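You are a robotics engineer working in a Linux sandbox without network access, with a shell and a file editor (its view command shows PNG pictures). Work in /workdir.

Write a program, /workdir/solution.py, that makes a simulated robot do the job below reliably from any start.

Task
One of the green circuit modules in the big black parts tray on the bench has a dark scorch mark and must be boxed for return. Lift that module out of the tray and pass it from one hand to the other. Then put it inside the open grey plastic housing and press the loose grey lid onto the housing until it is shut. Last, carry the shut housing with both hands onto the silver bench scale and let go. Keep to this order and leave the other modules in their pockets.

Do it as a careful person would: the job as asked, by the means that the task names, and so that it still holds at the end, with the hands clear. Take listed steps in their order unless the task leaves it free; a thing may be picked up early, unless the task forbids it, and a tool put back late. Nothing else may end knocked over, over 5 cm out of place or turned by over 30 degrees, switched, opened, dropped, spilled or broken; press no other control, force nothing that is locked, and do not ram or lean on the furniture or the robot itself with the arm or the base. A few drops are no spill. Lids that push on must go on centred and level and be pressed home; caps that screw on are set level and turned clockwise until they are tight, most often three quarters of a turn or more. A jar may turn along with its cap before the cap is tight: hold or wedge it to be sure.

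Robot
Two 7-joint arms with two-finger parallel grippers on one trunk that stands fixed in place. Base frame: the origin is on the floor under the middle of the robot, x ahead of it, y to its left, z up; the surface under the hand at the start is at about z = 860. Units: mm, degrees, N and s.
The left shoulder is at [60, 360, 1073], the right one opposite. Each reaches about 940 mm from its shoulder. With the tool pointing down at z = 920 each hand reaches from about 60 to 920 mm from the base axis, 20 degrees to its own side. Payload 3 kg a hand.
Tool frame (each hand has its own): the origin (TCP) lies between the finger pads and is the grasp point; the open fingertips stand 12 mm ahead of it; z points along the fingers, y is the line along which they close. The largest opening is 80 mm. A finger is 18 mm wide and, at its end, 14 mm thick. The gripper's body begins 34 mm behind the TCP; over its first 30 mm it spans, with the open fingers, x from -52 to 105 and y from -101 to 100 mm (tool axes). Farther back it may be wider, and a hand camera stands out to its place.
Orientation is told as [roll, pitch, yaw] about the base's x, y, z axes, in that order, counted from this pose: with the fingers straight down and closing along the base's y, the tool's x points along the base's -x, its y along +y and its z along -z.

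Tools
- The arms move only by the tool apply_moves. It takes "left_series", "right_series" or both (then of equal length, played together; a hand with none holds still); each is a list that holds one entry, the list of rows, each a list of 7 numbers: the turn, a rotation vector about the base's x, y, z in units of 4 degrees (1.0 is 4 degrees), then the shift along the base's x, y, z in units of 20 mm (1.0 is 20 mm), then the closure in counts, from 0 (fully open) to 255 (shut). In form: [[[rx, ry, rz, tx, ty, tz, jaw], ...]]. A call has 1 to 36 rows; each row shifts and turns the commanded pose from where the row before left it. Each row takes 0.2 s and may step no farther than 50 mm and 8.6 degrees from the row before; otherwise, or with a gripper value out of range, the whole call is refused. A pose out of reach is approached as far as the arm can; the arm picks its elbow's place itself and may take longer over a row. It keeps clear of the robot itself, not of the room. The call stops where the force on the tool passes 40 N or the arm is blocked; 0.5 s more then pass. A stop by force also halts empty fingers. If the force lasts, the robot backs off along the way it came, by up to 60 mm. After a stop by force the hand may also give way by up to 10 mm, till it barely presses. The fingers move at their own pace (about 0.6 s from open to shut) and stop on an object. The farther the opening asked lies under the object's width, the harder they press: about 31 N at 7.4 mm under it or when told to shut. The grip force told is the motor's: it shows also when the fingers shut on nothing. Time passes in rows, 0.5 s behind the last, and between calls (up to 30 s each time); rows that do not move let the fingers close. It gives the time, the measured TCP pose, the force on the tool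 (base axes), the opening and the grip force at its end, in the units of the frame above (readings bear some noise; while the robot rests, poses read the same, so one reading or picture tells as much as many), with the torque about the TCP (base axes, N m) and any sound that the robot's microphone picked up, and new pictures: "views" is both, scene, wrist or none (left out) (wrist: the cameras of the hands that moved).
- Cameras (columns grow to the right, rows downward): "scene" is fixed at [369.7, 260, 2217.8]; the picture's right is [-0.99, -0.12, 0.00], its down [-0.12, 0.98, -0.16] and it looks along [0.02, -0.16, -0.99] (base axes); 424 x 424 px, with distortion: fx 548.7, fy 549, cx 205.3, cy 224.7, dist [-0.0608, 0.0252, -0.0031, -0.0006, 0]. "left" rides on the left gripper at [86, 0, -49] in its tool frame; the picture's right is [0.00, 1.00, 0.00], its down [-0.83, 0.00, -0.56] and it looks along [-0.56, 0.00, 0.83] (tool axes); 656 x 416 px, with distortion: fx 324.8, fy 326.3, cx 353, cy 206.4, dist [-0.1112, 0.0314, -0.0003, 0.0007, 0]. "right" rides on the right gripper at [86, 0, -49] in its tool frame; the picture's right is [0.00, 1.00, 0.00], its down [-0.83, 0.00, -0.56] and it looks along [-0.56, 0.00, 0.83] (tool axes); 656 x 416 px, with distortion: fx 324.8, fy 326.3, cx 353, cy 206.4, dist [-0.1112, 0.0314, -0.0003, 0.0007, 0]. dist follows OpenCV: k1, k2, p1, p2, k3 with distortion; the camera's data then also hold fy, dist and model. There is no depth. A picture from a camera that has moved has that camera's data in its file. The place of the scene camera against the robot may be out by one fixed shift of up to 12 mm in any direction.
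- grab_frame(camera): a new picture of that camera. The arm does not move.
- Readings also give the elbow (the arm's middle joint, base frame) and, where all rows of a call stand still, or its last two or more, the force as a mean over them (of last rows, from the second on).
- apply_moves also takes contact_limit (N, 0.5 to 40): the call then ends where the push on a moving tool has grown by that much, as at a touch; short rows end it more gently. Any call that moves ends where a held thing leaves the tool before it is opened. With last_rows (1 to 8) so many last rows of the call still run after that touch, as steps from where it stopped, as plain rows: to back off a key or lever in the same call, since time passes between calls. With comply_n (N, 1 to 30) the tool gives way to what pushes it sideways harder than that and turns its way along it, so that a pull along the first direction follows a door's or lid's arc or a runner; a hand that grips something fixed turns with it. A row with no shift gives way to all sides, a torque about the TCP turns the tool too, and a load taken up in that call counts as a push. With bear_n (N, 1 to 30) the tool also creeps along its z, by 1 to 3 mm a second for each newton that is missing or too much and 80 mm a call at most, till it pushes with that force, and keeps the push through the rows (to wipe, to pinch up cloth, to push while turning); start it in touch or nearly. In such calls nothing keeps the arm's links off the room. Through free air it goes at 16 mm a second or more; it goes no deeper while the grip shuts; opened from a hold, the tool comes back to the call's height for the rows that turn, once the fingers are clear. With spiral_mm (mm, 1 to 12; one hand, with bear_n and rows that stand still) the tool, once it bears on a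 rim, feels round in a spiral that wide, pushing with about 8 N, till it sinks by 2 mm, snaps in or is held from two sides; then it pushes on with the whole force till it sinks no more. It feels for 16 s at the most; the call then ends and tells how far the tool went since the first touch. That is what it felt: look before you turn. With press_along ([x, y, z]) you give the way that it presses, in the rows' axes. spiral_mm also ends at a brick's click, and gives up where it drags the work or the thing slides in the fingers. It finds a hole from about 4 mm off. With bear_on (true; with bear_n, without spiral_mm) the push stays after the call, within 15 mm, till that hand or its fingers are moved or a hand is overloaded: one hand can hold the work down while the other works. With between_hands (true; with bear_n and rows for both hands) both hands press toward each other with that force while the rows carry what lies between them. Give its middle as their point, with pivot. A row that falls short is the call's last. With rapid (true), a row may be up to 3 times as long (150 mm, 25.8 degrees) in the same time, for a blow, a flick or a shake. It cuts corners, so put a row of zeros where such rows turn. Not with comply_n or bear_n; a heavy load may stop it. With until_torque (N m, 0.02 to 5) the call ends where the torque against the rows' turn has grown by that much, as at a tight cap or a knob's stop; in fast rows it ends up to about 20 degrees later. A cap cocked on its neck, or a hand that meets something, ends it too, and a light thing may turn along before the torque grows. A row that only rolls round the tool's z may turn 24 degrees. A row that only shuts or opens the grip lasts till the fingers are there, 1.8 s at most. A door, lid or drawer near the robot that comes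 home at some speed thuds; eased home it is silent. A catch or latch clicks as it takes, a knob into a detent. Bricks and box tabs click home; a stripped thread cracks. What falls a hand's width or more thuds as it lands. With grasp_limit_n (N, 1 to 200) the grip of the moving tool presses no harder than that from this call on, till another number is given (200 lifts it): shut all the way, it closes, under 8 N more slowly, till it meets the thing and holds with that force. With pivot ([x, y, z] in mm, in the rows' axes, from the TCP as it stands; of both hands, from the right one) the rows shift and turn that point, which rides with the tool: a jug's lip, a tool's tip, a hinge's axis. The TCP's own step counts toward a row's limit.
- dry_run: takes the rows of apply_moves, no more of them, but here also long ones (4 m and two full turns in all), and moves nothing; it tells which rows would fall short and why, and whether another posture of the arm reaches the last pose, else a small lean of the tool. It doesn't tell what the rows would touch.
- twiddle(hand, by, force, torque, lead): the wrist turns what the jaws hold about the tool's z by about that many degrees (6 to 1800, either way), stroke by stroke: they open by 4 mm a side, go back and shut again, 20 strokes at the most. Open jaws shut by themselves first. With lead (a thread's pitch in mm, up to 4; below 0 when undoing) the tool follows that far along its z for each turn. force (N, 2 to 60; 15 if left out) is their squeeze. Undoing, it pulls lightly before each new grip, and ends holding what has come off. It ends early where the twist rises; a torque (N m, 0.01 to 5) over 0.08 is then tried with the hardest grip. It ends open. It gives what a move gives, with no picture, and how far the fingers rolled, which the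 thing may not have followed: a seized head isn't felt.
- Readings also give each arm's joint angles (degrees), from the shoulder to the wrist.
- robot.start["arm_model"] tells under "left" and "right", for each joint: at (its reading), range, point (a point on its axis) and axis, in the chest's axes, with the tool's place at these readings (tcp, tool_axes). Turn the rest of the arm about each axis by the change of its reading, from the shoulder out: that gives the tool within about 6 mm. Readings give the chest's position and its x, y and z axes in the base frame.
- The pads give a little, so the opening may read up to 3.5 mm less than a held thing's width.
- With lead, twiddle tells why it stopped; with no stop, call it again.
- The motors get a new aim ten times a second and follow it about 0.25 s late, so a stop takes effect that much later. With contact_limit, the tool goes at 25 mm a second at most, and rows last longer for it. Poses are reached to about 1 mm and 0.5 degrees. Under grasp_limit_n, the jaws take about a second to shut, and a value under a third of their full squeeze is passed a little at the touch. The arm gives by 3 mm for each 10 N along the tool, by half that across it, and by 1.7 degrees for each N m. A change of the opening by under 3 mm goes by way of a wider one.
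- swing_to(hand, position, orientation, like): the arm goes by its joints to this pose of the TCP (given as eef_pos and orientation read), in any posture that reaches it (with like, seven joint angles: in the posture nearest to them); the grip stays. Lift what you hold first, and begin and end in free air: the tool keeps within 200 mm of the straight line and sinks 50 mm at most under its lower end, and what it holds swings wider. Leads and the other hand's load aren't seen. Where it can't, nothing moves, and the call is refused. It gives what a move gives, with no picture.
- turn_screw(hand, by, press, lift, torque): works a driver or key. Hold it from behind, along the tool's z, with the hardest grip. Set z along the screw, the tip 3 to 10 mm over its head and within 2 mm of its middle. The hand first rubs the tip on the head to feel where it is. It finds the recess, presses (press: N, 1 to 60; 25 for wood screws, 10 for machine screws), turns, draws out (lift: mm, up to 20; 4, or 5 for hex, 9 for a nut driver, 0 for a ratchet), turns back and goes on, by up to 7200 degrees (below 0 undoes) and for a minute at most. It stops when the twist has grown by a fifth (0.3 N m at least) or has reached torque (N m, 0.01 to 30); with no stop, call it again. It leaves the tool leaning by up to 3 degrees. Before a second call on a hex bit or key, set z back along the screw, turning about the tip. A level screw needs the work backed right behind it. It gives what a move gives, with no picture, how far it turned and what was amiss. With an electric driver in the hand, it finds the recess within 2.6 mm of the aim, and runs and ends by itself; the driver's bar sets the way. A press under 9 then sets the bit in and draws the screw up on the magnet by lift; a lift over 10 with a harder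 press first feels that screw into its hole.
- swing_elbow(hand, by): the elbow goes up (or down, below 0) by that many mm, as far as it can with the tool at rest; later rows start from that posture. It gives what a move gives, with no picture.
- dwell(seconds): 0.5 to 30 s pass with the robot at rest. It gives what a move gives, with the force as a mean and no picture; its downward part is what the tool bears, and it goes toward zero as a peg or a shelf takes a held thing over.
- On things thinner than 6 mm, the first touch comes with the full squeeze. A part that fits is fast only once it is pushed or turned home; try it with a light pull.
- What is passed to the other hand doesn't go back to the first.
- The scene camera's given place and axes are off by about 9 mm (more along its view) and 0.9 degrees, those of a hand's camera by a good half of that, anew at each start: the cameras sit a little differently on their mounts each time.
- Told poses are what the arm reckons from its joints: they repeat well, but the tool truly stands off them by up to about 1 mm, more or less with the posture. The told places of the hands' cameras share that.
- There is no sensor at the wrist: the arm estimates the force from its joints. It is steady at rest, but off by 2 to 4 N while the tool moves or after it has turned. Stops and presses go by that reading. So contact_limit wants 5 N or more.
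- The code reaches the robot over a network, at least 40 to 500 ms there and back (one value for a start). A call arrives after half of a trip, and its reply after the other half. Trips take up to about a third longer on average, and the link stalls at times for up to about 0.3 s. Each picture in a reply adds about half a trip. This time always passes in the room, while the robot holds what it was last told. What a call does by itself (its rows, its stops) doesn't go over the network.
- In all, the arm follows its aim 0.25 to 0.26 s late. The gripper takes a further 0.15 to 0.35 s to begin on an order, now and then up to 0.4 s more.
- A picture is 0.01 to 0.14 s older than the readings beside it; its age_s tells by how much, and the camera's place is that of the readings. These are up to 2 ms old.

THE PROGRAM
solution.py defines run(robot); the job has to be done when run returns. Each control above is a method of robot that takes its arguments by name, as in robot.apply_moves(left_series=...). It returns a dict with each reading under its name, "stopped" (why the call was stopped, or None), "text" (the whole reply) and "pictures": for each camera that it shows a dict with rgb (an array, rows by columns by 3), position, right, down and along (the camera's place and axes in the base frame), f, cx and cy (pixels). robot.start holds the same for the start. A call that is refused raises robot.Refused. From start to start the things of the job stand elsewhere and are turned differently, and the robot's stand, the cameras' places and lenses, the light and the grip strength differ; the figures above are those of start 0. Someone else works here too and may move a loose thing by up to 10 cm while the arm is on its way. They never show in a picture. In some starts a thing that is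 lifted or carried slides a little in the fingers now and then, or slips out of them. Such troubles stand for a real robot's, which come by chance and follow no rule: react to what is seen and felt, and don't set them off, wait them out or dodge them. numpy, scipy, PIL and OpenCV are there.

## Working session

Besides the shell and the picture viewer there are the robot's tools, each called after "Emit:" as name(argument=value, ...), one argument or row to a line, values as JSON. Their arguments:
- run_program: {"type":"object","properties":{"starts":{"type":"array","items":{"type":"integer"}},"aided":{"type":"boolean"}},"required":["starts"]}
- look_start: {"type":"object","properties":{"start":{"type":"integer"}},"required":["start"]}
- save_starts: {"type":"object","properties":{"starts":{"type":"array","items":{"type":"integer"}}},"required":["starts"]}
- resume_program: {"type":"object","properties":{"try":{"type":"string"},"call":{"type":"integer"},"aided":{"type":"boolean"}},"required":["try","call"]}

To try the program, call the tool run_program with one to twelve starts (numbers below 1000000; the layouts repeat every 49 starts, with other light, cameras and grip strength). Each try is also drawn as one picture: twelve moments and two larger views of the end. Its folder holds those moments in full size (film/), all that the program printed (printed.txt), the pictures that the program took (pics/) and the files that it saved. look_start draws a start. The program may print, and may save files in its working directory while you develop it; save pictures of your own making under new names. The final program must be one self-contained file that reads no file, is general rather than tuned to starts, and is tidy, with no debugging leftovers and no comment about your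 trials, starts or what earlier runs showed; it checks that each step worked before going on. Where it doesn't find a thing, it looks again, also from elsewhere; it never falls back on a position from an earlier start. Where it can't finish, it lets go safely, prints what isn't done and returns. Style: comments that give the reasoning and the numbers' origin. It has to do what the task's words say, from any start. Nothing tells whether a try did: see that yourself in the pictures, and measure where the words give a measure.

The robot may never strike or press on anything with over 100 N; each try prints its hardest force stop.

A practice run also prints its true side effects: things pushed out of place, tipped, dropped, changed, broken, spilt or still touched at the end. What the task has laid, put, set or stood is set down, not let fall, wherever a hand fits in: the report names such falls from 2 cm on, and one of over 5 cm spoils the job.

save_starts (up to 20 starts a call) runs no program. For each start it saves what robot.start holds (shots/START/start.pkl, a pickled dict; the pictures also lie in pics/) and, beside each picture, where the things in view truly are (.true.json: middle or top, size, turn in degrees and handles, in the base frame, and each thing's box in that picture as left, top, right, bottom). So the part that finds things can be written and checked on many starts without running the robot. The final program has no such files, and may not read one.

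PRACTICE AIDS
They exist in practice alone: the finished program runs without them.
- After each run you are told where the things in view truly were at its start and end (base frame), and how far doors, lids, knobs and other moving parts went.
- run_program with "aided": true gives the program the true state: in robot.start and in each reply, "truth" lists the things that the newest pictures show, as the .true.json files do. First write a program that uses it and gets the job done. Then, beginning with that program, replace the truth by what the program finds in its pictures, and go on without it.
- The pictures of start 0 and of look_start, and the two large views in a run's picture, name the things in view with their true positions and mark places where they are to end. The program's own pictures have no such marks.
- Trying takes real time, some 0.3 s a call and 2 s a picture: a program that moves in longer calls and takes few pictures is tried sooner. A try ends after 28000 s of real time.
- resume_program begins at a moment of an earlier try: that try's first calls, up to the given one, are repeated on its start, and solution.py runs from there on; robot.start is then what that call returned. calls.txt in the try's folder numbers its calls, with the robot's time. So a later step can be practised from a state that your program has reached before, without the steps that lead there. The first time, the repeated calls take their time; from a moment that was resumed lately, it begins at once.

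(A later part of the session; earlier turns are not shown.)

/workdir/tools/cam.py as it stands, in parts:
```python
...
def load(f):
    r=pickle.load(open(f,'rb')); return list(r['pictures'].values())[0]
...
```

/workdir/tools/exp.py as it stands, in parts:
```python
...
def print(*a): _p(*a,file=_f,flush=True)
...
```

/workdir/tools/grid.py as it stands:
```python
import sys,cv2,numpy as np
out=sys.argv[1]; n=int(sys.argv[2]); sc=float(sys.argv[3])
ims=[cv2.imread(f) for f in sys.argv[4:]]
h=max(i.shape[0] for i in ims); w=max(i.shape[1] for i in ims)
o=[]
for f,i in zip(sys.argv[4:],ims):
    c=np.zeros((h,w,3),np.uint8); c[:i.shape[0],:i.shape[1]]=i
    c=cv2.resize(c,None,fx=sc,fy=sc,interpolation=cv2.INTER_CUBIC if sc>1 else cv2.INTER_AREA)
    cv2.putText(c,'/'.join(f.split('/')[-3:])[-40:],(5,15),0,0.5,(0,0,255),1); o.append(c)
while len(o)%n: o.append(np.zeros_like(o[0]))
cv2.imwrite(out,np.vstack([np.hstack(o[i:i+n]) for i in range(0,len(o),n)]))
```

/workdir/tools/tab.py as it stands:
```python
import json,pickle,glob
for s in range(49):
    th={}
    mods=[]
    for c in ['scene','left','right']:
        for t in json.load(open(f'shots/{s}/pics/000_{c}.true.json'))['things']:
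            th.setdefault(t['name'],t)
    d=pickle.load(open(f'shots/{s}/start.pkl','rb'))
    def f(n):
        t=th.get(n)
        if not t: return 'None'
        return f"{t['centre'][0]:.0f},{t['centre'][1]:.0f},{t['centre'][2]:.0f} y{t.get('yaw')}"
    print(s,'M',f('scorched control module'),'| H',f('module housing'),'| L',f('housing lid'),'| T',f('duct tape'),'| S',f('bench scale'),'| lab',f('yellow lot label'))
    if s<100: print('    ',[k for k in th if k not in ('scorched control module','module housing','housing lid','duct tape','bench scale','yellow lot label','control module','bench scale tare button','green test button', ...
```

```bash
cd /workdir; cat solution.py | sed -n 1,400p | tail -n 120; python3 tools/tab.py | head -60
```

```text
import numpy as np, cv2, pickle
from scipy.spatial.transform import Rotation as Rot
_f=open('log.txt','w'); _p=print
def print(*a): _p(*a,file=_f,flush=True)
DOWN=np.diag([-1.,1,-1,1])
def frame(x=0,y=0,z=0,yaw=0,pitch=0,roll=0):
    T=np.eye(4); T[:3,:3]=Rot.from_euler('xyz',[roll,pitch,yaw],degrees=True).as_matrix(); T[:3,3]=x,y,z; return T
def tip(x,y,z,yaw=0,pitch=0,roll=0): return frame(x,y,z,yaw,pitch,roll)@DOWN@frame(z=-12)
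inv=np.linalg.inv
MID={'left':-70,'right':90}
def split(R,h):
    z=R[:,2]; ax=np.cross([0,0,-1],z); s=np.linalg.norm(ax)
    sw=ax/max(s,1e-9)*np.arctan2(s,-z[2]); Y=Rot.from_rotvec(-sw).as_matrix()@R@DOWN[:3,:3]
    return sw,(np.degrees(np.arctan2(Y[1,0],Y[0,0]))-MID[h]+180)%360-180+MID[h]
def join(sw,yaw): return Rot.from_rotvec(sw).as_matrix()@frame(yaw=yaw)[:3,:3]@DOWN[:3,:3]
class B:
    def __init__(s,robot): s.r=robot; s.last=robot.start; s.jaw={'left':0,'right':0}
    def pose(s,h):
        r,p,y=s.last[h+'_orientation']; return frame(*s.last[h+'_eef_pos'],y,p,r)@DOWN
    def rows(s,goals,step=40,ang=8,start=None):
        A={h:(start or {}).get(h,s.pose(h)) for h in goals}; n=1; out={}
        for h,T in goals.items():
            (s0,y0),(s1,y1)=split(A[h][:3,:3],h),split(T[:3,:3],h)
            n=max(n,np.linalg.norm(T[:3,3]-A[h][:3,3])/step,(abs(y1-y0)+np.degrees(np.linalg.norm(s1-s0)))/ang)
        n=int(np.ceil(n))
        for h,T in goals.items():
            (s0,y0),(s1,y1)=split(A[h][:3,:3],h),split(T[:3,:3],h)
            Rs=[join(s0+(s1-s0)*t,y0+(y1-y0)*t) for t in np.linspace(0,1,n+1)]
            out[h]=[[*map(float,Rot.from_matrix(b@a.T).as_rotvec(degrees=True)/4),*map(float,(T[:3,3]-A[h][:3,3])/n/20),s.jaw[h]] for a,b in zip(Rs,Rs[1:])]
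        return out,n
    def go(s,goals,step=40,ang=8,**k):
        rows,n=s.rows(goals,step,ang)
        for i in range(0,n,36):
            s.last=s.r.apply_moves(**{h+'_series':[r[i:i+36]] for h,r in rows.items()},**k)
            if s.last['stopped']: break
        for h,T in goals.items():
            E=inv(T)@s.pose(h)
            print(h,np.round(T[:3,3],1),'err',np.round(s.pose(h)[:3,3]-T[:3,3],1),round(np.degrees(Rot.from_matrix(E[:3,:3]).magnitude()),1),'F',s.last[h+'_contact_force'],'w',s.last[h+'_gripper_width'],'J',[round(j) for j in s.last[h+'_joint angles']])
        x=s.last['text'].split('chest axes')[1].split('\n')[1:]
        if x: print('     ',' | '.join(x)[:260])
        return s.last
    def grip(s,h,w):
        s.jaw[h]=int(round(255*(1-w/80))); s.last=s.r.apply_moves(**{h+'_series':[[[0]*6+[s.jaw[h]]]*4]}); print(h,'grip',s.last[h+'_gripper_width'],s.last[h+'_grip_force'])
    def snap(s,c,name):
        r=s.r.grab_frame(camera=c); pickle.dump(r,open(name+'.pkl','wb')); cv2.imwrite(name+'.png',r['pictures'][c]['rgb'][:,:,::-1]); s.last['truth']=r.get('truth'); return r
    def true(s,*ns):
        for t in s.last['truth']:
            if any(t['name'].startswith(n) for n in ns): print('   TRUE',t['name'],t['centre'],t.get('yaw'),'tilt',t.get('tilt'),t.get('foot_top_z'))
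    def T(s,n,dz):
        t=[t for t in s.last['truth'] if t['name']==n][0]; return frame(*t['centre'],t['yaw'])@frame(z=dz)
def up(T,d): return frame(z=d)@T
def about(p,axis,deg):
    T=np.eye(4); T[:3,:3]=Rot.from_rotvec(np.array(axis)/np.linalg.norm(axis)*deg,degrees=True).as_matrix()
    return frame(*p)@T@inv(frame(*p))
def run(robot):
    b=B(robot); L,R='left','right'; b.jaw[L]=159
    b.snap('scene','s0')
    H=b.T('module housing',-19)@frame(yaw=180); LD=frame(450,-230,918,-90); S=frame(458,314,878,23)
    gL=tip(33.5,44.5,-6,90,-15)
    b.grip(R,56); b.go({R:up(LD@gL,90)}); b.go({R:up(LD@gL,20)}); b.go({R:LD@gL},step=5,contact_limit=6); b.grip(R,0)
    b.go({R:up(LD@gL,30)},step=10)
    shut=H@frame(2,-1.5,42.3,1)
    tilt=about([-52,-65,-10],[110,-136,0],4)
    hook=shut@frame(-3.5,-3.5,2.2)@tilt
    b.go({R:up(hook@gL,30)},step=25); b.go({R:hook@gL},step=6); b.snap(L,'s1'); b.true('housing l','module h')
    hook2=shut@frame(4,4,2.2)@tilt
    b.go({R:hook2@gL},step=2); b.snap(L,'s2'); b.true('housing l','module h')
    b.go({R:shut@frame(6,6,1.5)@gL},step=2,ang=1); b.snap(L,'s3'); b.true('housing l','module h')
    b.go({R:shut@frame(6,6,-3)@gL},step=1,contact_limit=6); b.true('housing l','module h')
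    b.grip(R,54); b.go({R:up(b.pose(R),35)},step=10); b.true('housing l','module h')
    H=b.T('module housing',-19)@frame(yaw=180)
    b.grip(R,0); b.go({R:H@tip(0,0,55,90)}); b.go({R:H@tip(0,0,30,90)},step=3,contact_limit=18); b.go({R:H@tip(0,0,120,90)}); b.snap(L,'s4'); b.true('housing l','module h')
    H=b.T('module housing',-19)
    U=H@frame(yaw=-90)@frame(yaw=0)
    U=frame(*H[:3,3],np.degrees(np.arctan2(H[1,0],H[0,0]))-90)   # x along press axis, toward left hand
    half=64
    def hands(U,gap,tr=22,tl=25):
        return {R:U@frame(-half-gap,0,17,180,tr)@DOWN@frame(-9,0,-12), L:U@frame(half+gap,0,17,180,-tl)@DOWN@frame(9,0,-12)}
    b.grip(R,40); b.grip(L,40)
    b.go(hands(up(U,130),40)); b.go(hands(up(U,50),10),step=15); b.go(hands(U,10),step=8,contact_limit=6)
    b.go(hands(U,0),step=2); b.snap(R,'s5'); b.true('housing l','module h')
    b.last=robot.apply_moves(left_series=[[[0]*6+[b.jaw[L]]]*8],right_series=[[[0]*6+[b.jaw[R]]]*8],between_hands=True,bear_n=12); print(b.last['text'])
    mid=U[:3,3]+[0,0,17]
    def carry(d,n,yaw=0):
        piv=(b.pose(L)[:3,3]+b.pose(R)[:3,3])/2-b.pose(R)[:3,3]
        b.last=robot.apply_moves(**{h+'_series':[[[0,0,yaw/n/4,*map(float,np.array(d)/n/20),b.jaw[h]]]*n] for h in (L,R)},between_hands=True,bear_n=12,pivot=list(map(float,piv)))
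        print([b.last[h+k] for h in (L,R) for k in ('_eef_pos','_contact_force')],b.last['text'].split('chest axes')[1].split('\n')[1:]); b.true('housing l','module h')
    carry([0,0,35],7); b.snap(R,'s6')
    carry(S[:3,3]*[1,1,0]-U[:3,3]*[1,1,0],20,10); b.snap(R,'s7')
    carry([0,0,-18],6)
    for h in (L,R): print(b.last[h+'_joint angles'])
    u=b.pose(L)[:3,3]-b.pose(R)[:3,3]; u/=np.linalg.norm(u)
    b.go({L:frame(*u*12)@b.pose(L),R:frame(*-u*12)@b.pose(R)},step=3); b.true('housing l','module h')
    b.go({L:up(b.pose(L),100),R:up(b.pose(R),100)},step=15); b.snap(R,'s8');b.true('housing l','module h')
0 M 684,54,924 y0.0 | H 433,-11,879 y92.0 | L 450,-230,913 y-90.0 | T 430,-230,884 y-90.0 | S 409,260,869 y21.0 | lab 602,79,906 y-90.0
     [] [ 369.7  260.  2217.8] [567.6, 215.5, 1131.6] [526.9, -261.2, 1162.2] [102.0, 128.0, 38.0] [110.0, 136.0, 10.0] [170.0, 220.0, 18.0] [86.0, 112.0, 30.0]
1 M 834,37,924 y0.0 | H 518,-77,879 y164.0 | L 600,-230,913 y-90.0 | T 580,-230,884 y-90.0 | S 594,249,869 y33.0 | lab 752,62,906 y-90.0
     [] [ 562.1  -97.1 1849.6] [607.7, 274.3, 1172.5] [524.8, -192.0, 1143.8] [102.0, 128.0, 38.0] [110.0, 136.0, 10.0] [170.0, 220.0, 18.0] [86.0, 112.0, 30.0]
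2 M 684,102,924 y0.0 | H 388,31,879 y-12.0 | L 450,-180,913 y-90.0 | T 430,-180,884 y-90.0 | S 381,318,869 y-172.0 | lab 602,127,906 y-90.0
     ['right bench drawer'] [ 203.3   99.7 1857.1] [529.9, 297.7, 1122.9] [498.9, -177.3, 1131.3] [102.0, 128.0, 38.0] [110.0, 136.0, 10.0] [170.0, 220.0, 18.0] [86.0, 112.0, 30.0]
3 M 681,220,924 y0.0 | H 339,37,879 y47.0 | L 400,-130,913 y-90.0 | T 380,-130,884 y-90.0 | S 448,228,869 y-84.0 | lab 599,245,906 y-90.0
     [] [ 352.1 -216.  1798.1] [482.2, 360.3, 1121.3] [572.4, -106.9, 1122.5] [102.0, 128.0, 38.0] [110.0, 136.0, 10.0] [170.0, 220.0, 18.0] [86.0, 112.0, 30.0]
4 M 689,120,924 y0.0 | H 509,74,879 y93.0 | L 500,-230,913 y-90.0 | T 480,-230,884 y-90.0 | S 454,374,869 y-163.0 | lab 607,145,906 y-90.0
     [] [ 497.4   12.3 1927.9] [520.1, 357.3, 1118.4] [536.1, -131.8, 1163.9] [102.0, 128.0, 38.0] [110.0, 136.0, 10.0] [170.0, 220.0, 18.0] [86.0, 112.0, 30.0]
5 M 734,114,924 y0.0 | H 544,-49,879 y81.0 | L 500,-180,913 y-90.0 | T 480,-180,884 y-90.0 | S 447,166,869 y68.0 | lab 652,139,906 y-90.0
     [] [ 525.7  -19.  1835.9] [616.9, 318.9, 1194.4] [593.4, -272.9, 1164.5] [102.0, 128.0, 38.0] [110.0, 136.0, 10.0] [170.0, 220.0, 18.0] [86.0, 112.0, 30.0]
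6 M 734,81,924 y0.0 | H 489,42,879 y-94.0 | L 500,-180,913 y-90.0 | T 480,-180,884 y-90.0 | S 504,331,869 y156.0 | lab 652,106,906 y-90.0
     ['bench parts tray'] [ 590.4  104.4 1909.9] [479.6, 308.6, 1145.5] [591.9, -171.1, 1133.3] [102.0, 128.0, 38.0] [110.0, 136.0, 10.0] [170.0, 220.0, 18.0] [86.0, 112.0, 30.0]
7 M 684,262,924 y0.0 | H 384,99,879 y53.0 | L 450,-130,913 y-90.0 | T 430,-130,884 y-90.0 | S 383,368,869 y177.0 | lab 602,287,906 y-90.0
     ['bench parts tray'] [ 740.2  205.6 1840.3] [489.9, 423.3, 1164.7] [643.4, -89.2, 1168.1] [102.0, 128.0, 38.0] [110.0, 136.0, 10.0] [170.0, 220.0, 18.0] [86.0, 112.0, 30.0]
8 M 769,120,924 y0.0 | H 402,-62,879 y-8.0 | L 500,-230,913 y-90.0 | T 480,-230,884 y-90.0 | S 478,330,869 y164.0 | lab 687,145,906 y-90.0
     ['right bench drawer'] [ 215.2  242.  2218.2] [565.1, 246.4, 1196.5] [559.4, -186.6, 1127.9] [102.0, 128.0, 38.0] [110.0, 136.0, 10.0] [170.0, 220.0, 18.0] [86.0, 112.0, 30.0]
9 M 724,170,924 y0.0 | H 451,55,879 y49.0 | L 450,-180,913 y-90.0 | T 430,-180,884 y-90.0 | S 481,320,869 y-152.0 | lab 642,195,906 y-90.0
     [] [ 714.   358.3 1861.6] [481.0, 287.4, 1148.9] [608.6, -162.5, 1169.2] [102.0, 128.0, 38.0] [110.0, 136.0, 10.0] [170.0, 220.0, 18.0] [86.0, 112.0, 30.0]
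10 M 653,170,924 y0.0 | H 408,123,879 y-75.0 | L 450,-180,913 y-90.0 | T 430,-180,884 y-90.0 | S 417,348,869 y-97.0 | lab 571,195,906 y-90.0
     [] [ 312.7   35.  1889.1] [517.6, 413.6, 1132.0] [649.7, -166.8, 1140.5] [102.0, 128.0, 38.0] [110.0, 136.0, 10.0] [170.0, 220.0, 18.0] [86.0, 112.0, 30.0]
11 M 727,170,924 y0.0 | H 500,75,879 y145.0 | L 450,-180,913 y-90.0 | T 430,-180,884 y-90.0 | S 468,350,869 y102.0 | lab 645,195,906 y-90.0
     [] [ 299.1  262.9 1896.8] [534.6, 329.2, 1211.8] [508.9, -98.1, 1154.1] [102.0, 128.0, 38.0] [110.0, 136.0, 10.0] [170.0, 220.0, 18.0] [86.0, 112.0, 30.0]
12 M 684,80,924 y0.0 | H 386,42,879 y153.0 | L 450,-230,913 y-90.0 | T 430,-230,884 y-90.0 | S 471,406,869 y18.0 | lab 602,105,906 y-90.0
     ['bench parts tray'] [ 418.9  316.  2289. ] [469.7, 334.8, 1132.5] [667.7, -166.6, 1163.3] [102.0, 128.0, 38.0] [110.0, 136.0, 10.0] [170.0, 220.0, 18.0] [86.0, 112.0, 30.0]
13 M 684,132,924 y0.0 | H 432,47,879 y30.0 | L 450,-130,913 y-90.0 | T 430,-130,884 y-90.0 | S 411,244,869 y-90.0 | lab 602,157,906 y-90.0
     [] [ 236.2  175.9 1801.1] [589.3, 291.5, 1145.3] [522.5, -134.4, 1191.5] [102.0, 128.0, 38.0] [110.0, 136.0, 10.0] [170.0, 220.0, 18.0] [86.0, 112.0, 30.0]
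14 M 634,170,924 y0.0 | H 428,77,879 y-30.0 | L 450,-180,913 y-90.0 | T 430,-180,884 y-90.0 | S 390,300,869 y-90.0 | lab 552,195,906 y-90.0
     [] [ 303.3  106.3 1852.4] [495.6, 381.6, 1177.5] [521.5, -106.3, 1217.3] [102.0, 128.0, 38.0] [110.0, 136.0, 10.0] [170.0, 220.0, 18.0] [86.0, 112.0, 30.0]
15 M 640,220,924 y0.0 | H 364,50,879 y127.0 | L 450,-130,913 y-90.0 | T 430,-130,884 y-90.0 | S 397,253,869 y93.0 | lab 558,245,906 y-90.0
     ['bench parts tray'] [ 228.7  -69.5 1786.5] [447.6, 288.6, 1147.4] [611.6, -144.6, 1119.2] [102.0, 128.0, 38.0] [110.0, 136.0, 10.0] [170.0, 220.0, 18.0] [86.0, 112.0, 30.0]
16 M 633,120,924 y0.0 | H 359,107,879 y15.0 | L 450,-230,913 y-90.0 | T 430,-230,884 y-90.0 | S 419,423,869 y-122.0 | lab 551,145,906 y-90.0
     ['bench parts tray'] [  86.   -49.6 1883.4] [504.5, 448.8, 1207.8] [558.7, -103.2, 1185.4] [102.0, 128.0, 38.0] [110.0, 136.0, 10.0] [170.0, 220.0, 18.0] [86.0, 112.0, 30.0]
17 M 626,70,924 y0.0 | H 379,-17,879 y32.0 | L 450,-280,913 y-90.0 | T 430,-280,884 y-90.0 | S 382,200,869 y-90.0 | lab 544,95,906 y-90.0
     [] [ 274.8  -61.  1828.7] [531.3, 250.6, 1137.4] [603.4, -253.5, 1221.6] [102.0, 128.0, 38.0] [110.0, 136.0, 10.0] [170.0, 220.0, 18.0] [86.0, 112.0, 30.0]
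18 M 684,149,924 y0.0 | H 496,-38,879 y-149.0 | L 450,-230,913 y-90.0 | T 430,-230,884 y-90.0 | S 460,500,869 y-54.0 | lab 602,174,906 y-90.0
     [] [ 634.1  436.4 1958.3] [591.6, 346.9, 1181.2] [521.7, -139.1, 1142.8] [102.0, 128.0, 38.0] [110.0, 136.0, 10.0] [170.0, 220.0, 18.0] [86.0, 112.0, 30.0]
19 M 727,120,924 y0.0 | H 392,28,879 y-100.0 | L 450,-230,913 y-90.0 | T 430,-230,884 y-90.0 | S 452,395,869 y-100.0 | lab 645,145,906 y-90.0
     [] [ 255.6 -167.4 1882.4] [570.6, 385.9, 1160.6] [562.6, -110.4, 1118.5] [102.0, 128.0, 38.0] [110.0, 136.0, 10.0] [170.0, 220.0, 18.0] [86.0, 112.0, 30.0]
20 M 634,137,924 y0.0 | H 400,-3,879 y-90.0 | L 400,-130,913 y-90.0 | T 380,-130,884 y-90.0 | S 388,179,869 y103.0 | lab 552,162,906 y-90.0
     ['bench parts tray'] [ 353.2  -64.6 1812.7] [516.6, 213.5, 1196.3] [546.2, -176.1, 1116.5] [102.0, 128.0, 38.0] [110.0, 136.0, 10.0] [170.0, 220.0, 18.0] [86.0, 112.0, 30.0]
21 M 684,110,924 y0.0 | H 478,-20,879 y80.0 | L 450,-180,913 y-90.0 | T 430,-180,884 y-90.0 | S 404,455,869 y-22.0 | lab 602,135,906 y-90.0
     [] [ 167.4  331.  1902.2] [432.5, 317.9, 1213.2] [530.2, -87.5, 1185.3] [102.0, 128.0, 38.0] [110.0, 136.0, 10.0] [170.0, 220.0, 18.0] [86.0, 112.0, 30.0]
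22 M 684,53,924 y0.0 | H 355,-80,879 y-102.0 | L 450,-230,913 y-90.0 | T 430,-230,884 y-90.0 | S 429,130,869 y163.0 | lab 602,78,906 y-90.0
     [] [ 340.1 -133.3 1824.2] [581.4, 177.2, 1213.6] [548.1, -330.5, 1199.8] [102.0, 128.0, 38.0] [110.0, 136.0, 10.0] [170.0, 220.0, 18.0] [86.0, 112.0, 30.0]
23 M 685,220,924 y0.0 | H 395,96,879 y-11.0 | L 400,-130,913 y-90.0 | T 380,-130,884 y-90.0 | S 349,393,869 y150.0 | lab 603,245,906 y-90.0
     [] [ 238.6  254.8 2270.1] [454.0, 327.2, 1156.8] [482.1, -56.5, 1199.2] [102.0, 128.0, 38.0] [110.0, 136.0, 10.0] [170.0, 220.0, 18.0] [86.0, 112.0, 30.0]
24 M 634,139,924 y0.0 | H 349,46,879 y118.0 | L 400,-130,913 y-90.0 | T 380,-130,884 y-90.0 | S 360,460,869 y-14.0 | lab None
     ['bench parts tray'] [ 255.2  344.1 1921.1] [547.0, 397.5, 1218.2] [595.7, -130.3, 1189.3] [102.0, 128.0, 38.0] [110.0, 136.0, 10.0] [170.0, 220.0, 18.0] [86.0, 112.0, 30.0]
25 M 778,220,924 y0.0 | H 492,155,879 y47.0 | L 500,-130,913 y-90.0 | T 480,-130,884 y-90.0 | S 523,421,869 y-31.0 | lab 696,245,906 y-90.0
     [] [ 758.2  139.2 1930.2] [558.1, 405.0, 1132.1] [617.8, -78.5, 1141.2] [102.0, 128.0, 38.0] [110.0, 136.0, 10.0] [170.0, 220.0, 18.0] [86.0, 112.0, 30.0]
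26 M 734,52,924 y0.0 | H 541,-72,879 y-61.0 | L 500,-230,913 y-90.0 | T 480,-230,884 y-90.0 | S 472,264,869 y119.0 | lab 652,77,906 y-90.0
     ['right bench drawer'] [ 257.   -34.1 1842.9] [525.1, 227.7, 1131.1] [546.6, -267.1, 1128.3] [102.0, 128.0, 38.0] [110.0, 136.0, 10.0] [170.0, 220.0, 18.0] [86.0, 112.0, 30.0]
27 M 684,208,924 y0.0 | H 421,8,879 y-134.0 | L 450,-180,913 y-90.0 | T 430,-180,884 y-90.0 | S 462,467,869 y-176.0 | lab 602,233,906 y-90.0
     [] [1145.1  735.9 1944.9] [531.7, 348.6, 1124.3] [612.7, -87.7, 1139.1] [102.0, 128.0, 38.0] [110.0, 136.0, 10.0] [170.0, 220.0, 18.0] [86.0, 112.0, 30.0]
28 M 626,120,924 y0.0 | H 385,21,879 y15.0 | L 450,-230,913 y-90.0 | T 430,-230,884 y-90.0 | S 445,410,869 y-89.0 | lab None
     ['bench parts tray'] [ 359.3  239.3 1911.7] [600.6, 307.7, 1207.5] [625.9, -220.2, 1185.6] [102.0, 128.0, 38.0] [110.0, 136.0, 10.0] [170.0, 220.0, 18.0] [86.0, 112.0, 30.0]
29 M 637,120,924 y0.0 | H 381,-7,879 y-152.0 | L 450,-230,913 y-90.0 | T None | S 455,455,869 y-97.0 | lab 555,145,906 y-90.0
     [] [ 162.6   65.  1913. ] [567.0, 396.8, 1144.1] [637.4, -226.0, 1182.4] [102.0, 128.0, 38.0] [110.0, 136.0, 10.0] [170.0, 220.0, 18.0] [86.0, 112.0, 30.0]
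```

```bash
cd /workdir; python3 tools/tab.py 2>&1| grep -v '^    ' | tail -n 19; ls view pics | head -50; python3 - <<'E'
import pickle,json
d=pickle.load(open('shots/0/start.pkl','rb'))
print(d.keys())
print(json.dumps(d['arm_model'],indent=None,default=lambda o:o.tolist()))
print(d['text'])
E
cat shots/0/pics/000_scene.true.json | head -c 3000
```

```text
30 M 758,120,924 y0.0 | H 482,-28,879 y-78.0 | L 500,-230,913 y-90.0 | T 480,-230,884 y-90.0 | S 466,352,869 y54.0 | lab 676,145,906 y-90.0
31 M 771,170,924 y0.0 | H 535,186,879 y-178.0 | L 500,-180,913 y-90.0 | T 480,-180,884 y-90.0 | S 502,439,869 y-21.0 | lab 689,195,906 y-90.0
32 M 700,170,924 y0.0 | H 507,133,879 y168.0 | L 500,-180,913 y-90.0 | T 480,-180,884 y-90.0 | S 462,404,869 y26.0 | lab 618,195,906 y-90.0
33 M 631,220,924 y0.0 | H 418,141,879 y-93.0 | L 450,-130,913 y-90.0 | T 430,-130,884 y-90.0 | S 397,533,869 y37.0 | lab 549,245,906 y-90.0
34 M 729,170,924 y0.0 | H 397,63,879 y-108.0 | L 450,-180,913 y-90.0 | T 430,-180,884 y-90.0 | S 451,331,869 y-128.0 | lab 647,195,906 y-90.0
35 M 684,162,924 y0.0 | H 478,155,879 y-86.0 | L 450,-130,913 y-90.0 | T 430,-130,884 y-90.0 | S 447,387,869 y95.0 | lab 602,187,906 y-90.0
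36 M 719,170,924 y0.0 | H 535,119,879 y23.0 | L 450,-180,913 y-90.0 | T 430,-180,884 y-90.0 | S 473,536,869 y102.0 | lab 637,195,906 y-90.0
37 M 684,145,924 y0.0 | H 475,23,879 y41.0 | L 450,-130,913 y-90.0 | T 430,-130,884 y-90.0 | S 411,323,869 y-131.0 | lab 602,170,906 y-90.0
38 M 684,95,924 y0.0 | H 446,10,879 y180.0 | L 450,-180,913 y-90.0 | T None | S 421,275,869 y-104.0 | lab 602,120,906 y-90.0
39 M 637,220,924 y0.0 | H 457,185,879 y86.0 | L 450,-130,913 y-90.0 | T 430,-130,884 y-90.0 | S 382,444,869 y-5.0 | lab 555,245,906 y-90.0
40 M 684,262,924 y0.0 | H 378,99,879 y157.0 | L 450,-130,913 y-90.0 | T 430,-130,884 y-90.0 | S 475,585,869 y-176.0 | lab 602,287,906 y-90.0
41 M 772,220,924 y0.0 | H 406,67,879 y153.0 | L 500,-130,913 y-90.0 | T 480,-130,884 y-90.0 | S 496,483,869 y106.0 | lab 690,245,906 y-90.0
42 M 656,170,924 y0.0 | H 468,46,879 y22.0 | L 450,-180,913 y-90.0 | T 430,-180,884 y-90.0 | S 408,528,869 y63.0 | lab 574,195,906 y-90.0
43 M 734,93,924 y0.0 | H 519,152,879 y-127.0 | L 500,-180,913 y-90.0 | T 480,-180,884 y-90.0 | S 513,433,869 y40.0 | lab 652,118,906 y-90.0
44 M 734,194,924 y0.0 | H 531,119,879 y31.0 | L 500,-180,913 y-90.0 | T 480,-180,884 y-90.0 | S 482,397,869 y83.0 | lab 652,219,906 y-90.0
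45 M 663,170,924 y0.0 | H 417,140,879 y-95.0 | L 400,-180,913 y-90.0 | T 380,-180,884 y-90.0 | S 412,454,869 y-89.0 | lab 581,195,906 y-90.0
46 M 643,170,924 y0.0 | H 454,116,879 y-63.0 | L 450,-180,913 y-90.0 | T 430,-180,884 y-90.0 | S 375,347,869 y12.0 | lab 561,195,906 y-90.0
47 M 664,170,924 y0.0 | H 314,228,879 y153.0 | L 400,-180,913 y-90.0 | T 380,-180,884 y-90.0 | S 375,487,869 y45.0 | lab 582,195,906 y-90.0
48 M 582,170,924 y0.0 | H 357,76,879 y36.0 | L 400,-180,913 y-90.0 | T 380,-180,884 y-90.0 | S 390,441,869 y92.0 | lab 500,195,906 y-90.0
pics:

view:
a.png
b.png
c.png
dict_keys(['stopped', 'text', 'time', 'left_eef_pos', 'left_orientation', 'left_contact_force', 'left_ft_torque', 'left_gripper_width', 'left_grip_force', 'left_joint angles', 'left_elbow', 'right_eef_pos', 'right_orientation', 'right_contact_force', 'right_ft_torque', 'right_gripper_width', 'right_grip_force', 'right_joint angles', 'right_elbow', 'chest position', 'chest axes', 'pictures', 'arm_model'])
{"left": {"at": [9.89, -5.61, 5.8, 116.05, 0.52, 69.58, 15.52], "range": [[-164.0, 164.0], [-99.0, 99.0], [-164.0, 164.0], [6.0, 174.0], [-164.0, 164.0], [-33.0, 179.0], [-209.0, 119.0]], "point": [[60.0, 360.0, 0.0], [60.0, 360.0, 0.0], [29.6, 365.3, 314.5], [108.6, 343.1, 322.5], [482.9, 238.6, 265.5], [482.9, 238.6, 265.5], [567.7, 215.3, 158.5]], "axis": [[0.0, 0.0, -1.0], [0.1718, 0.9851, 0.0], [0.0963, -0.0168, -0.9952], [0.2701, 0.9628, 0.0099], [-0.903, 0.2497, 0.3496], [0.267, 0.9637, 0.0014], [0.0004, -0.0016, 1.0]], "slides": [false, false, false, false, false, false, false], "tcp": [567.6, 215.5, 58.5], "tool_axes": [[-1.0, -0.0005, 0.0004], [-0.0005, 1.0, 0.0016], [-0.0004, 0.0016, -1.0]]}, "right": {"at": [5.84, -15.16, 5.49, 121.66, 1.52, 73.36, 10.68], "range": [[-164.0, 164.0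], [-99.0, 99.0], [-164.0, 164.0], [6.0, 174.0], [-164.0, 164.0], [-33.0, 179.0], [-209.0, 119.0]], "point": [[60.0, -360.0, 0.0], [60.0, -360.0, 0.0], [-22.2, -368.4, 305.0], [55.8, -352.5, 326.5], [440.2, -277.6, 296.1], [440.2, -277.6, 296.1], [526.8, -261.2, 189.2]], "axis": [[0.0, 0.0, 1.0], [-0.1018, 0.9948, 0.0], [-0.2602, -0.0266, 0.9652], [-0.1932, 0.9809, -0.025], [0.9418, 0.1782, -0.2851], [-0.1858, 0.9826, 0.0004], [0.0013, 0.0006, -1.0]], "slides": [false, false, false, false, false, false, false], "tcp": [526.9, -261.1, 89.2], "tool_axes": [[-1.0, -0.0006, -0.0013], [-0.0006, 1.0, 0.0006], [0.0013, 0.0006, -1.0]]}}
time: 0.0
left_eef_pos: [567.6, 215.5, 1131.6]
left_orientation: [0.1, 0.0, 0.0]
left_contact_force: [0.0, 0.0, 0.0]
left_ft_torque: [0.0, 0.0, 0.0]
left_gripper_width: 80.0
left_grip_force: 0.0
left_joint angles: [9.9, -5.6, 5.8, 116.0, 0.5, 69.6, 15.5]
left_elbow: [108.9, 343.2, 1396.1]
right_eef_pos: [526.9, -261.2, 1162.2]
right_orientation: [0.0, -0.1, 0.0]
right_contact_force: [0.0, 0.0, 0.0]
right_ft_torque: [0.0, 0.0, 0.0]
right_gripper_width: 80.0
right_grip_force: 0.1
right_joint angles: [5.8, -15.2, 5.5, 121.7, 1.5, 73.4, 10.7]
right_elbow: [56.1, -352.9, 1399.2]
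chest position: [-0.1, 0.0, 1073.2]
chest axes: [[1.0, -0.0002, 0.0], [0.0002, 1.0, 0.0], [0.0, 0.0, 1.0]]
{"time_s": 0.0, "things": [{"name": "scorched control module", "centre": [684.0, 54.0, 924.0], "size": [86.0, 112.0, 30.0], "yaw": 0.0, "tilt": 0, "foot_top_z": [909.0, 939.0], "box": [62, 188, 101, 238]}, {"name": "module housing", "centre": [433.0, -11.0, 879.0], "size": [102.0, 128.0, 38.0], "yaw": 92.0, "tilt": 0, "foot_top_z": [860.0, 898.0], "box": [160, 178, 214, 224]}, {"name": "bench scale", "centre": [409.0, 260.0, 869.0], "size": [170.0, 220.0, 18.0], "yaw": 21.0, "tilt": 0, "foot_top_z": [860.0, 878.0], "box": [149, 263, 223, 364]}, {"name": "housing lid", "centre": [450.0, -230.0, 913.0], "size": [110.0, 136.0, 10.0], "yaw": -90.0, "tilt": 0, "foot_top_z": [908.0, 918.0], "box": [160, 89, 219, 137]}, {"name": "bench scale tare button", "centre": [491.0, 200.0, 879.0], "handles": [[491.0, 200.0, 881.0]], "moves": "slides", "axis": [0.0, 0.0, -1.0], "now": -0.0, "shut_open": [0.0, 2.0]}, {"name": "yellow lot label", "centre": [602.0, 79.0, 906.0], "size": [90.0, 60.0, 0.0], "yaw": -90.0, "tilt": 90, "foot_top_z": [876.0, 936.0], "box": [112, 211, 117, 247]}, {"name": "green test button", "centre": [645.0, 367.0, 921.0], "handles": [[645.0, 367.0, 927.0]], "moves": "slides", "axis": [0.0, 0.0, -1.0], "now": -0.0, "shut_open": [0.0, 4.0], "box": [73, 341, 83, 351]}, {"name": "control module", "centre": [684.0, -267.0, 924.0], "size": [86.0, 112.0, 30.0], "yaw": 0.0, "tilt": 0, "foot_top_z": [909.0, 939.0], "box": [81, 66, 119, 112]}, {"name": "duct tape", "centre": [430.0, -230.0, 884.0], "size": [115.0, 115.0, 48.0], "yaw": -90.0, "tilt": 0, "foot_top_z": [860.0, 908.0], "box": [174, 104, 221, 142]}, {"name": "control module", "centre": [684.0, -426.0, 924.0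], "size": [86.0, 112.0, 30.0], "yaw": 0.0, "tilt": 0, "foot_top_z": [909.0, 939.0], "box": [90, 9, 123, 54]}, {"name": "tester lid", "centre": [796.0, 445.0, 963.0], "handles": [[713.0, 445.0, 1003.0]], "moves": "turns", "axis": [0.0, 1.0, 0.0], "pivot": [888.0, 445.0, 963.0], "now": 0.0, "shut_open": [0.0, 100.0], "box": [-19, 344, 52, 408]}, {"name": "sprung test probes", "centre": [785.0, 444.0, 935.0], "moves": "slides", "axis": [0.0, 0.0, 1.0], "now": -0.0, "shut_open": [0.0, 5.0], "box": [4, 362, 20, 390]}, {"name": "tester power switch", "centre": [645.0, 525.0, 927.0], "handles": [[645.0, 525.0, 933.0]], "moves": "turns", "axis": [0.0, 0.0, -1.0], "pivot": [645.0, 525.0, 915.0], "now": 0.0, "shut_open": [0.0, 90.0], "box": [60, 410, 75, 421]}, {"name": "control module", "centre": [787.0, -106.0, 924.0], "size": [86.0, 112.0, 30.0], "yaw": 0.0, "tilt": 0, "foot_top_z": [909.0, 939.0], "box": [30, 122, 70, 170]}, {"name": "control module", "centre": [786.0, -426.0, 924.0], "size": [86.0, 112.0, 30.0], "yaw": 0.0, "tilt": 0, "foot_top_z": [909.0, 939.0], "box": [51, 5, 88, 50]}, {"name": "control module", "centre": [890.0, 53.0, 924.0], "size": [86.0, 112.0, 30.0], "yaw": 0.0, "tilt": 0, "foot_top_z": [909.0, 939.0], "box": [-20, 180, 18, 229]}]}
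```

View /workdir/start0/pics/000_scene.png

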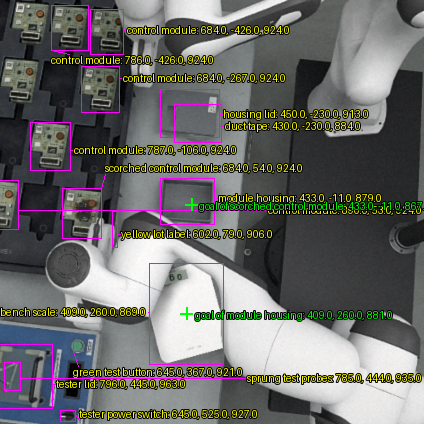

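View /workdir/start0/pics/000_left.png

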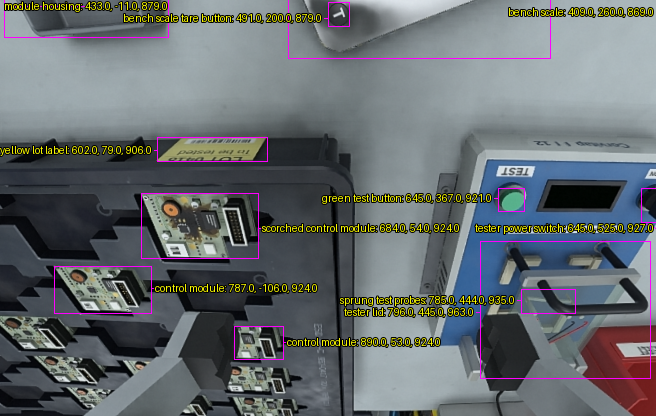

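```bash
cd /workdir; ls runs/004_start0 runs/008_start0 runs/009_start0; python3 tools/grid.py view/a.png 3 0.8 $(ls runs/004_start0/{m,h,l,s}_*.png | head -12)
```

```text
runs/004_start0:
calls.txt
film
film.png
h_40.pkl
h_40.png
h_top.pkl
h_top.png
l_40.pkl
l_40.png
l_60.pkl
l_60.png
l_60_90.pkl
l_60_90.png
l_75_90.pkl
l_75_90.png
l_top.pkl
l_top.png
m_34.pkl
m_34.png
m_34_m90.pkl
m_34_m90.png
m_45_m45.pkl
m_45_m45.png
m_top.pkl
m_top.png
pics
printed.txt
s_top.pkl
s_top.png
sc.pkl
sc.png
solution.py

runs/008_start0:
calls.txt
film
film.png
log.txt
pics
printed.txt
s0.pkl
s0.png
s1.pkl
s1.png
s2.pkl
s2.png
s3.pkl
s3.png
s4.pkl
s4.png
solution.py

runs/009_start0:
calls.txt
film
film.png
log.txt
pics
printed.txt
s0.pkl
s0.png
s1.pkl
s1.png
s2.pkl
s2.png
s3.pkl
s3.png
s4.pkl
s4.png
s5.pkl
s5.png
s6.pkl
s6.png
s7.pkl
s7.png
s8.pkl
s8.png
solution.py
```

View /workdir/view/a.png

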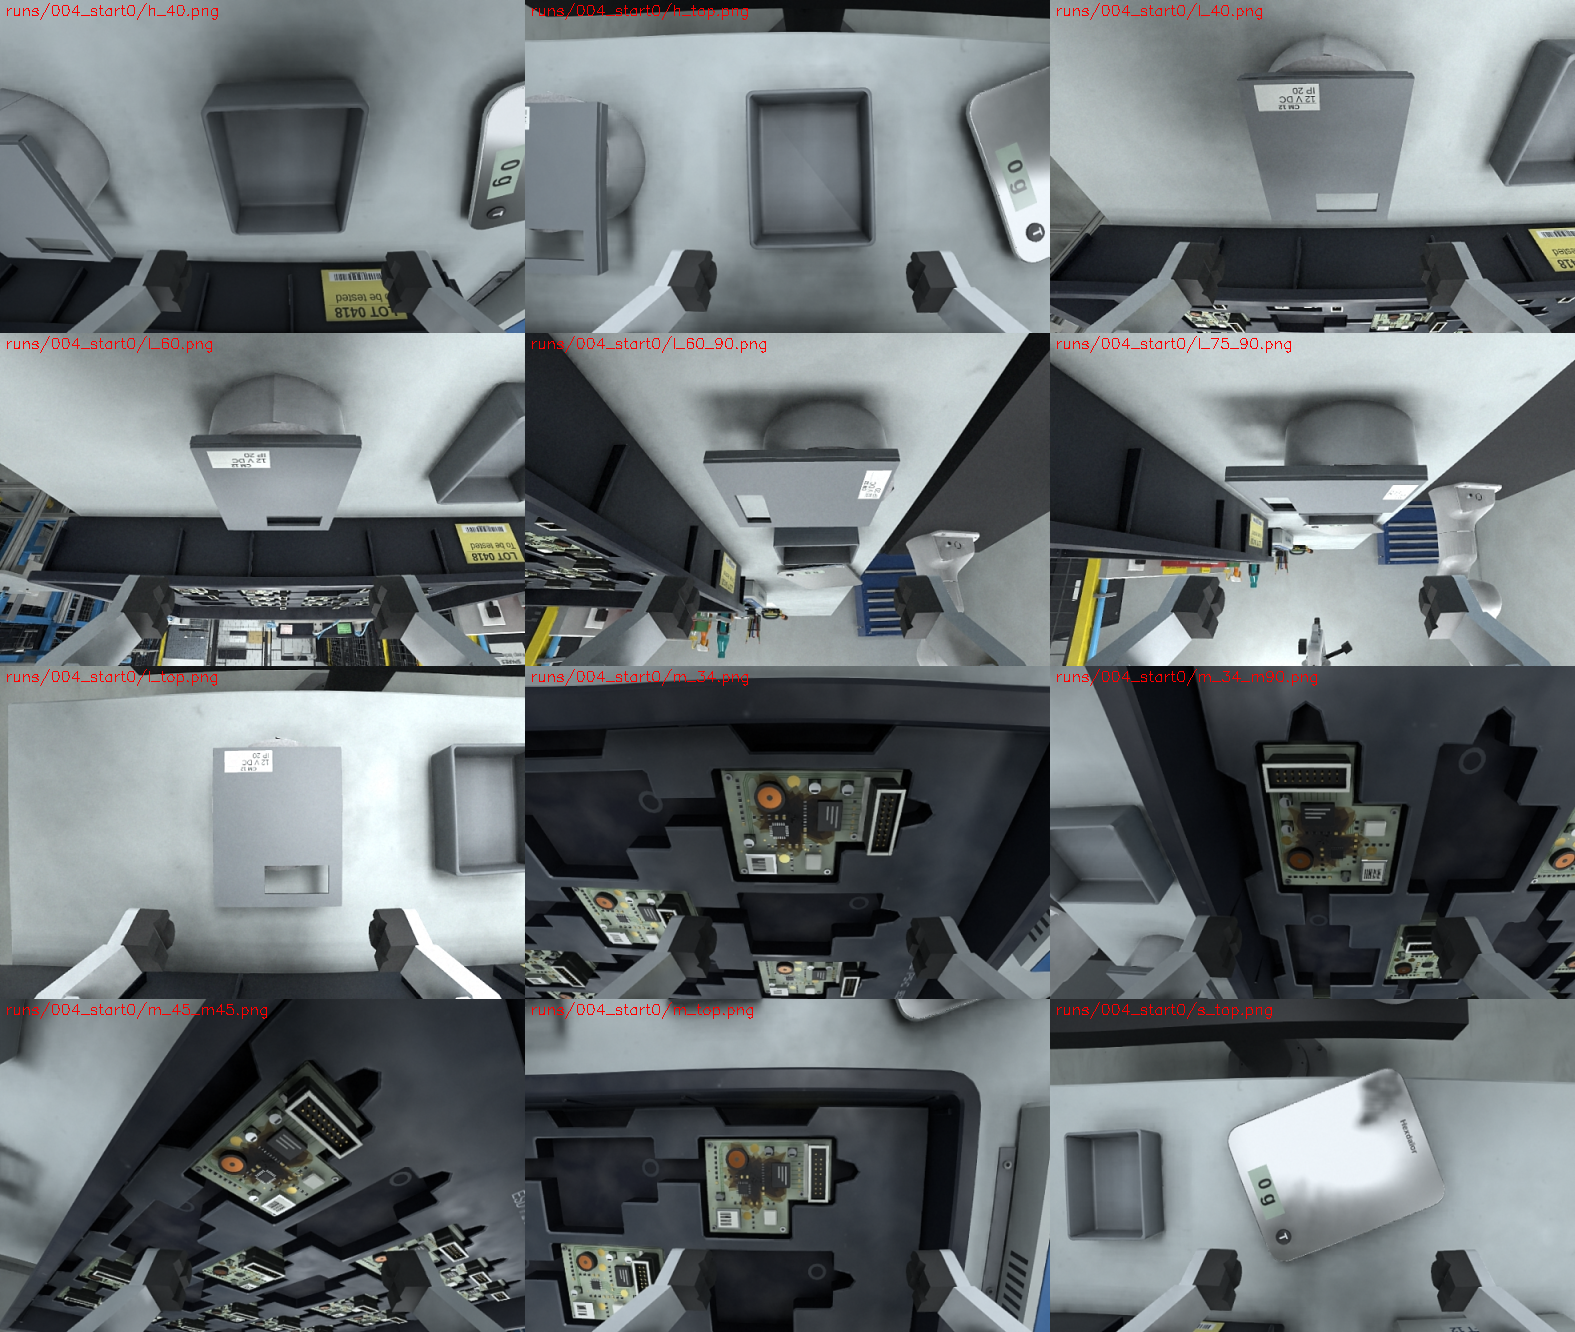

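```bash
cd /workdir; ls runs/005_start0 runs/006_start0 runs/007_start0 | tr '\n' ' '; python3 tools/grid.py view/a.png 2 1.2 $(ls runs/005_start0/g*.png | head -6)
```

```text
runs/005_start0: calls.txt film film.png g0.pkl g0.png g1.pkl g1.png g2.pkl g2.png g3.pkl g3.png g4.pkl g4.png pics printed.txt solution.py v1.pkl v1.png v2.pkl v2.png v3.pkl v3.png v4.pkl v4.png v5.pkl v5.png v6.pkl v6.png v7.pkl v7.png  runs/006_start0: a1.pkl a1.png a2.pkl a2.png a3.pkl a3.png a4.pkl a4.png a5.pkl a5.png a6.pkl a6.png a7.pkl a7.png a8.pkl a8.png a9.pkl a9.png b20.pkl b20.png b35.pkl b35.png b8.pkl b8.png c.pkl c.png calls.txt film film.png pics printed.txt solution.py  runs/007_start0: calls.txt film film.png g4.pkl g4.png h0.pkl h0.png h1.pkl h1.png h2.pkl h2.png h3.pkl h3.png h4.pkl h4.png h5.pkl h5.png h6.pkl h6.png log.txt pics printed.txt solution.py 
```

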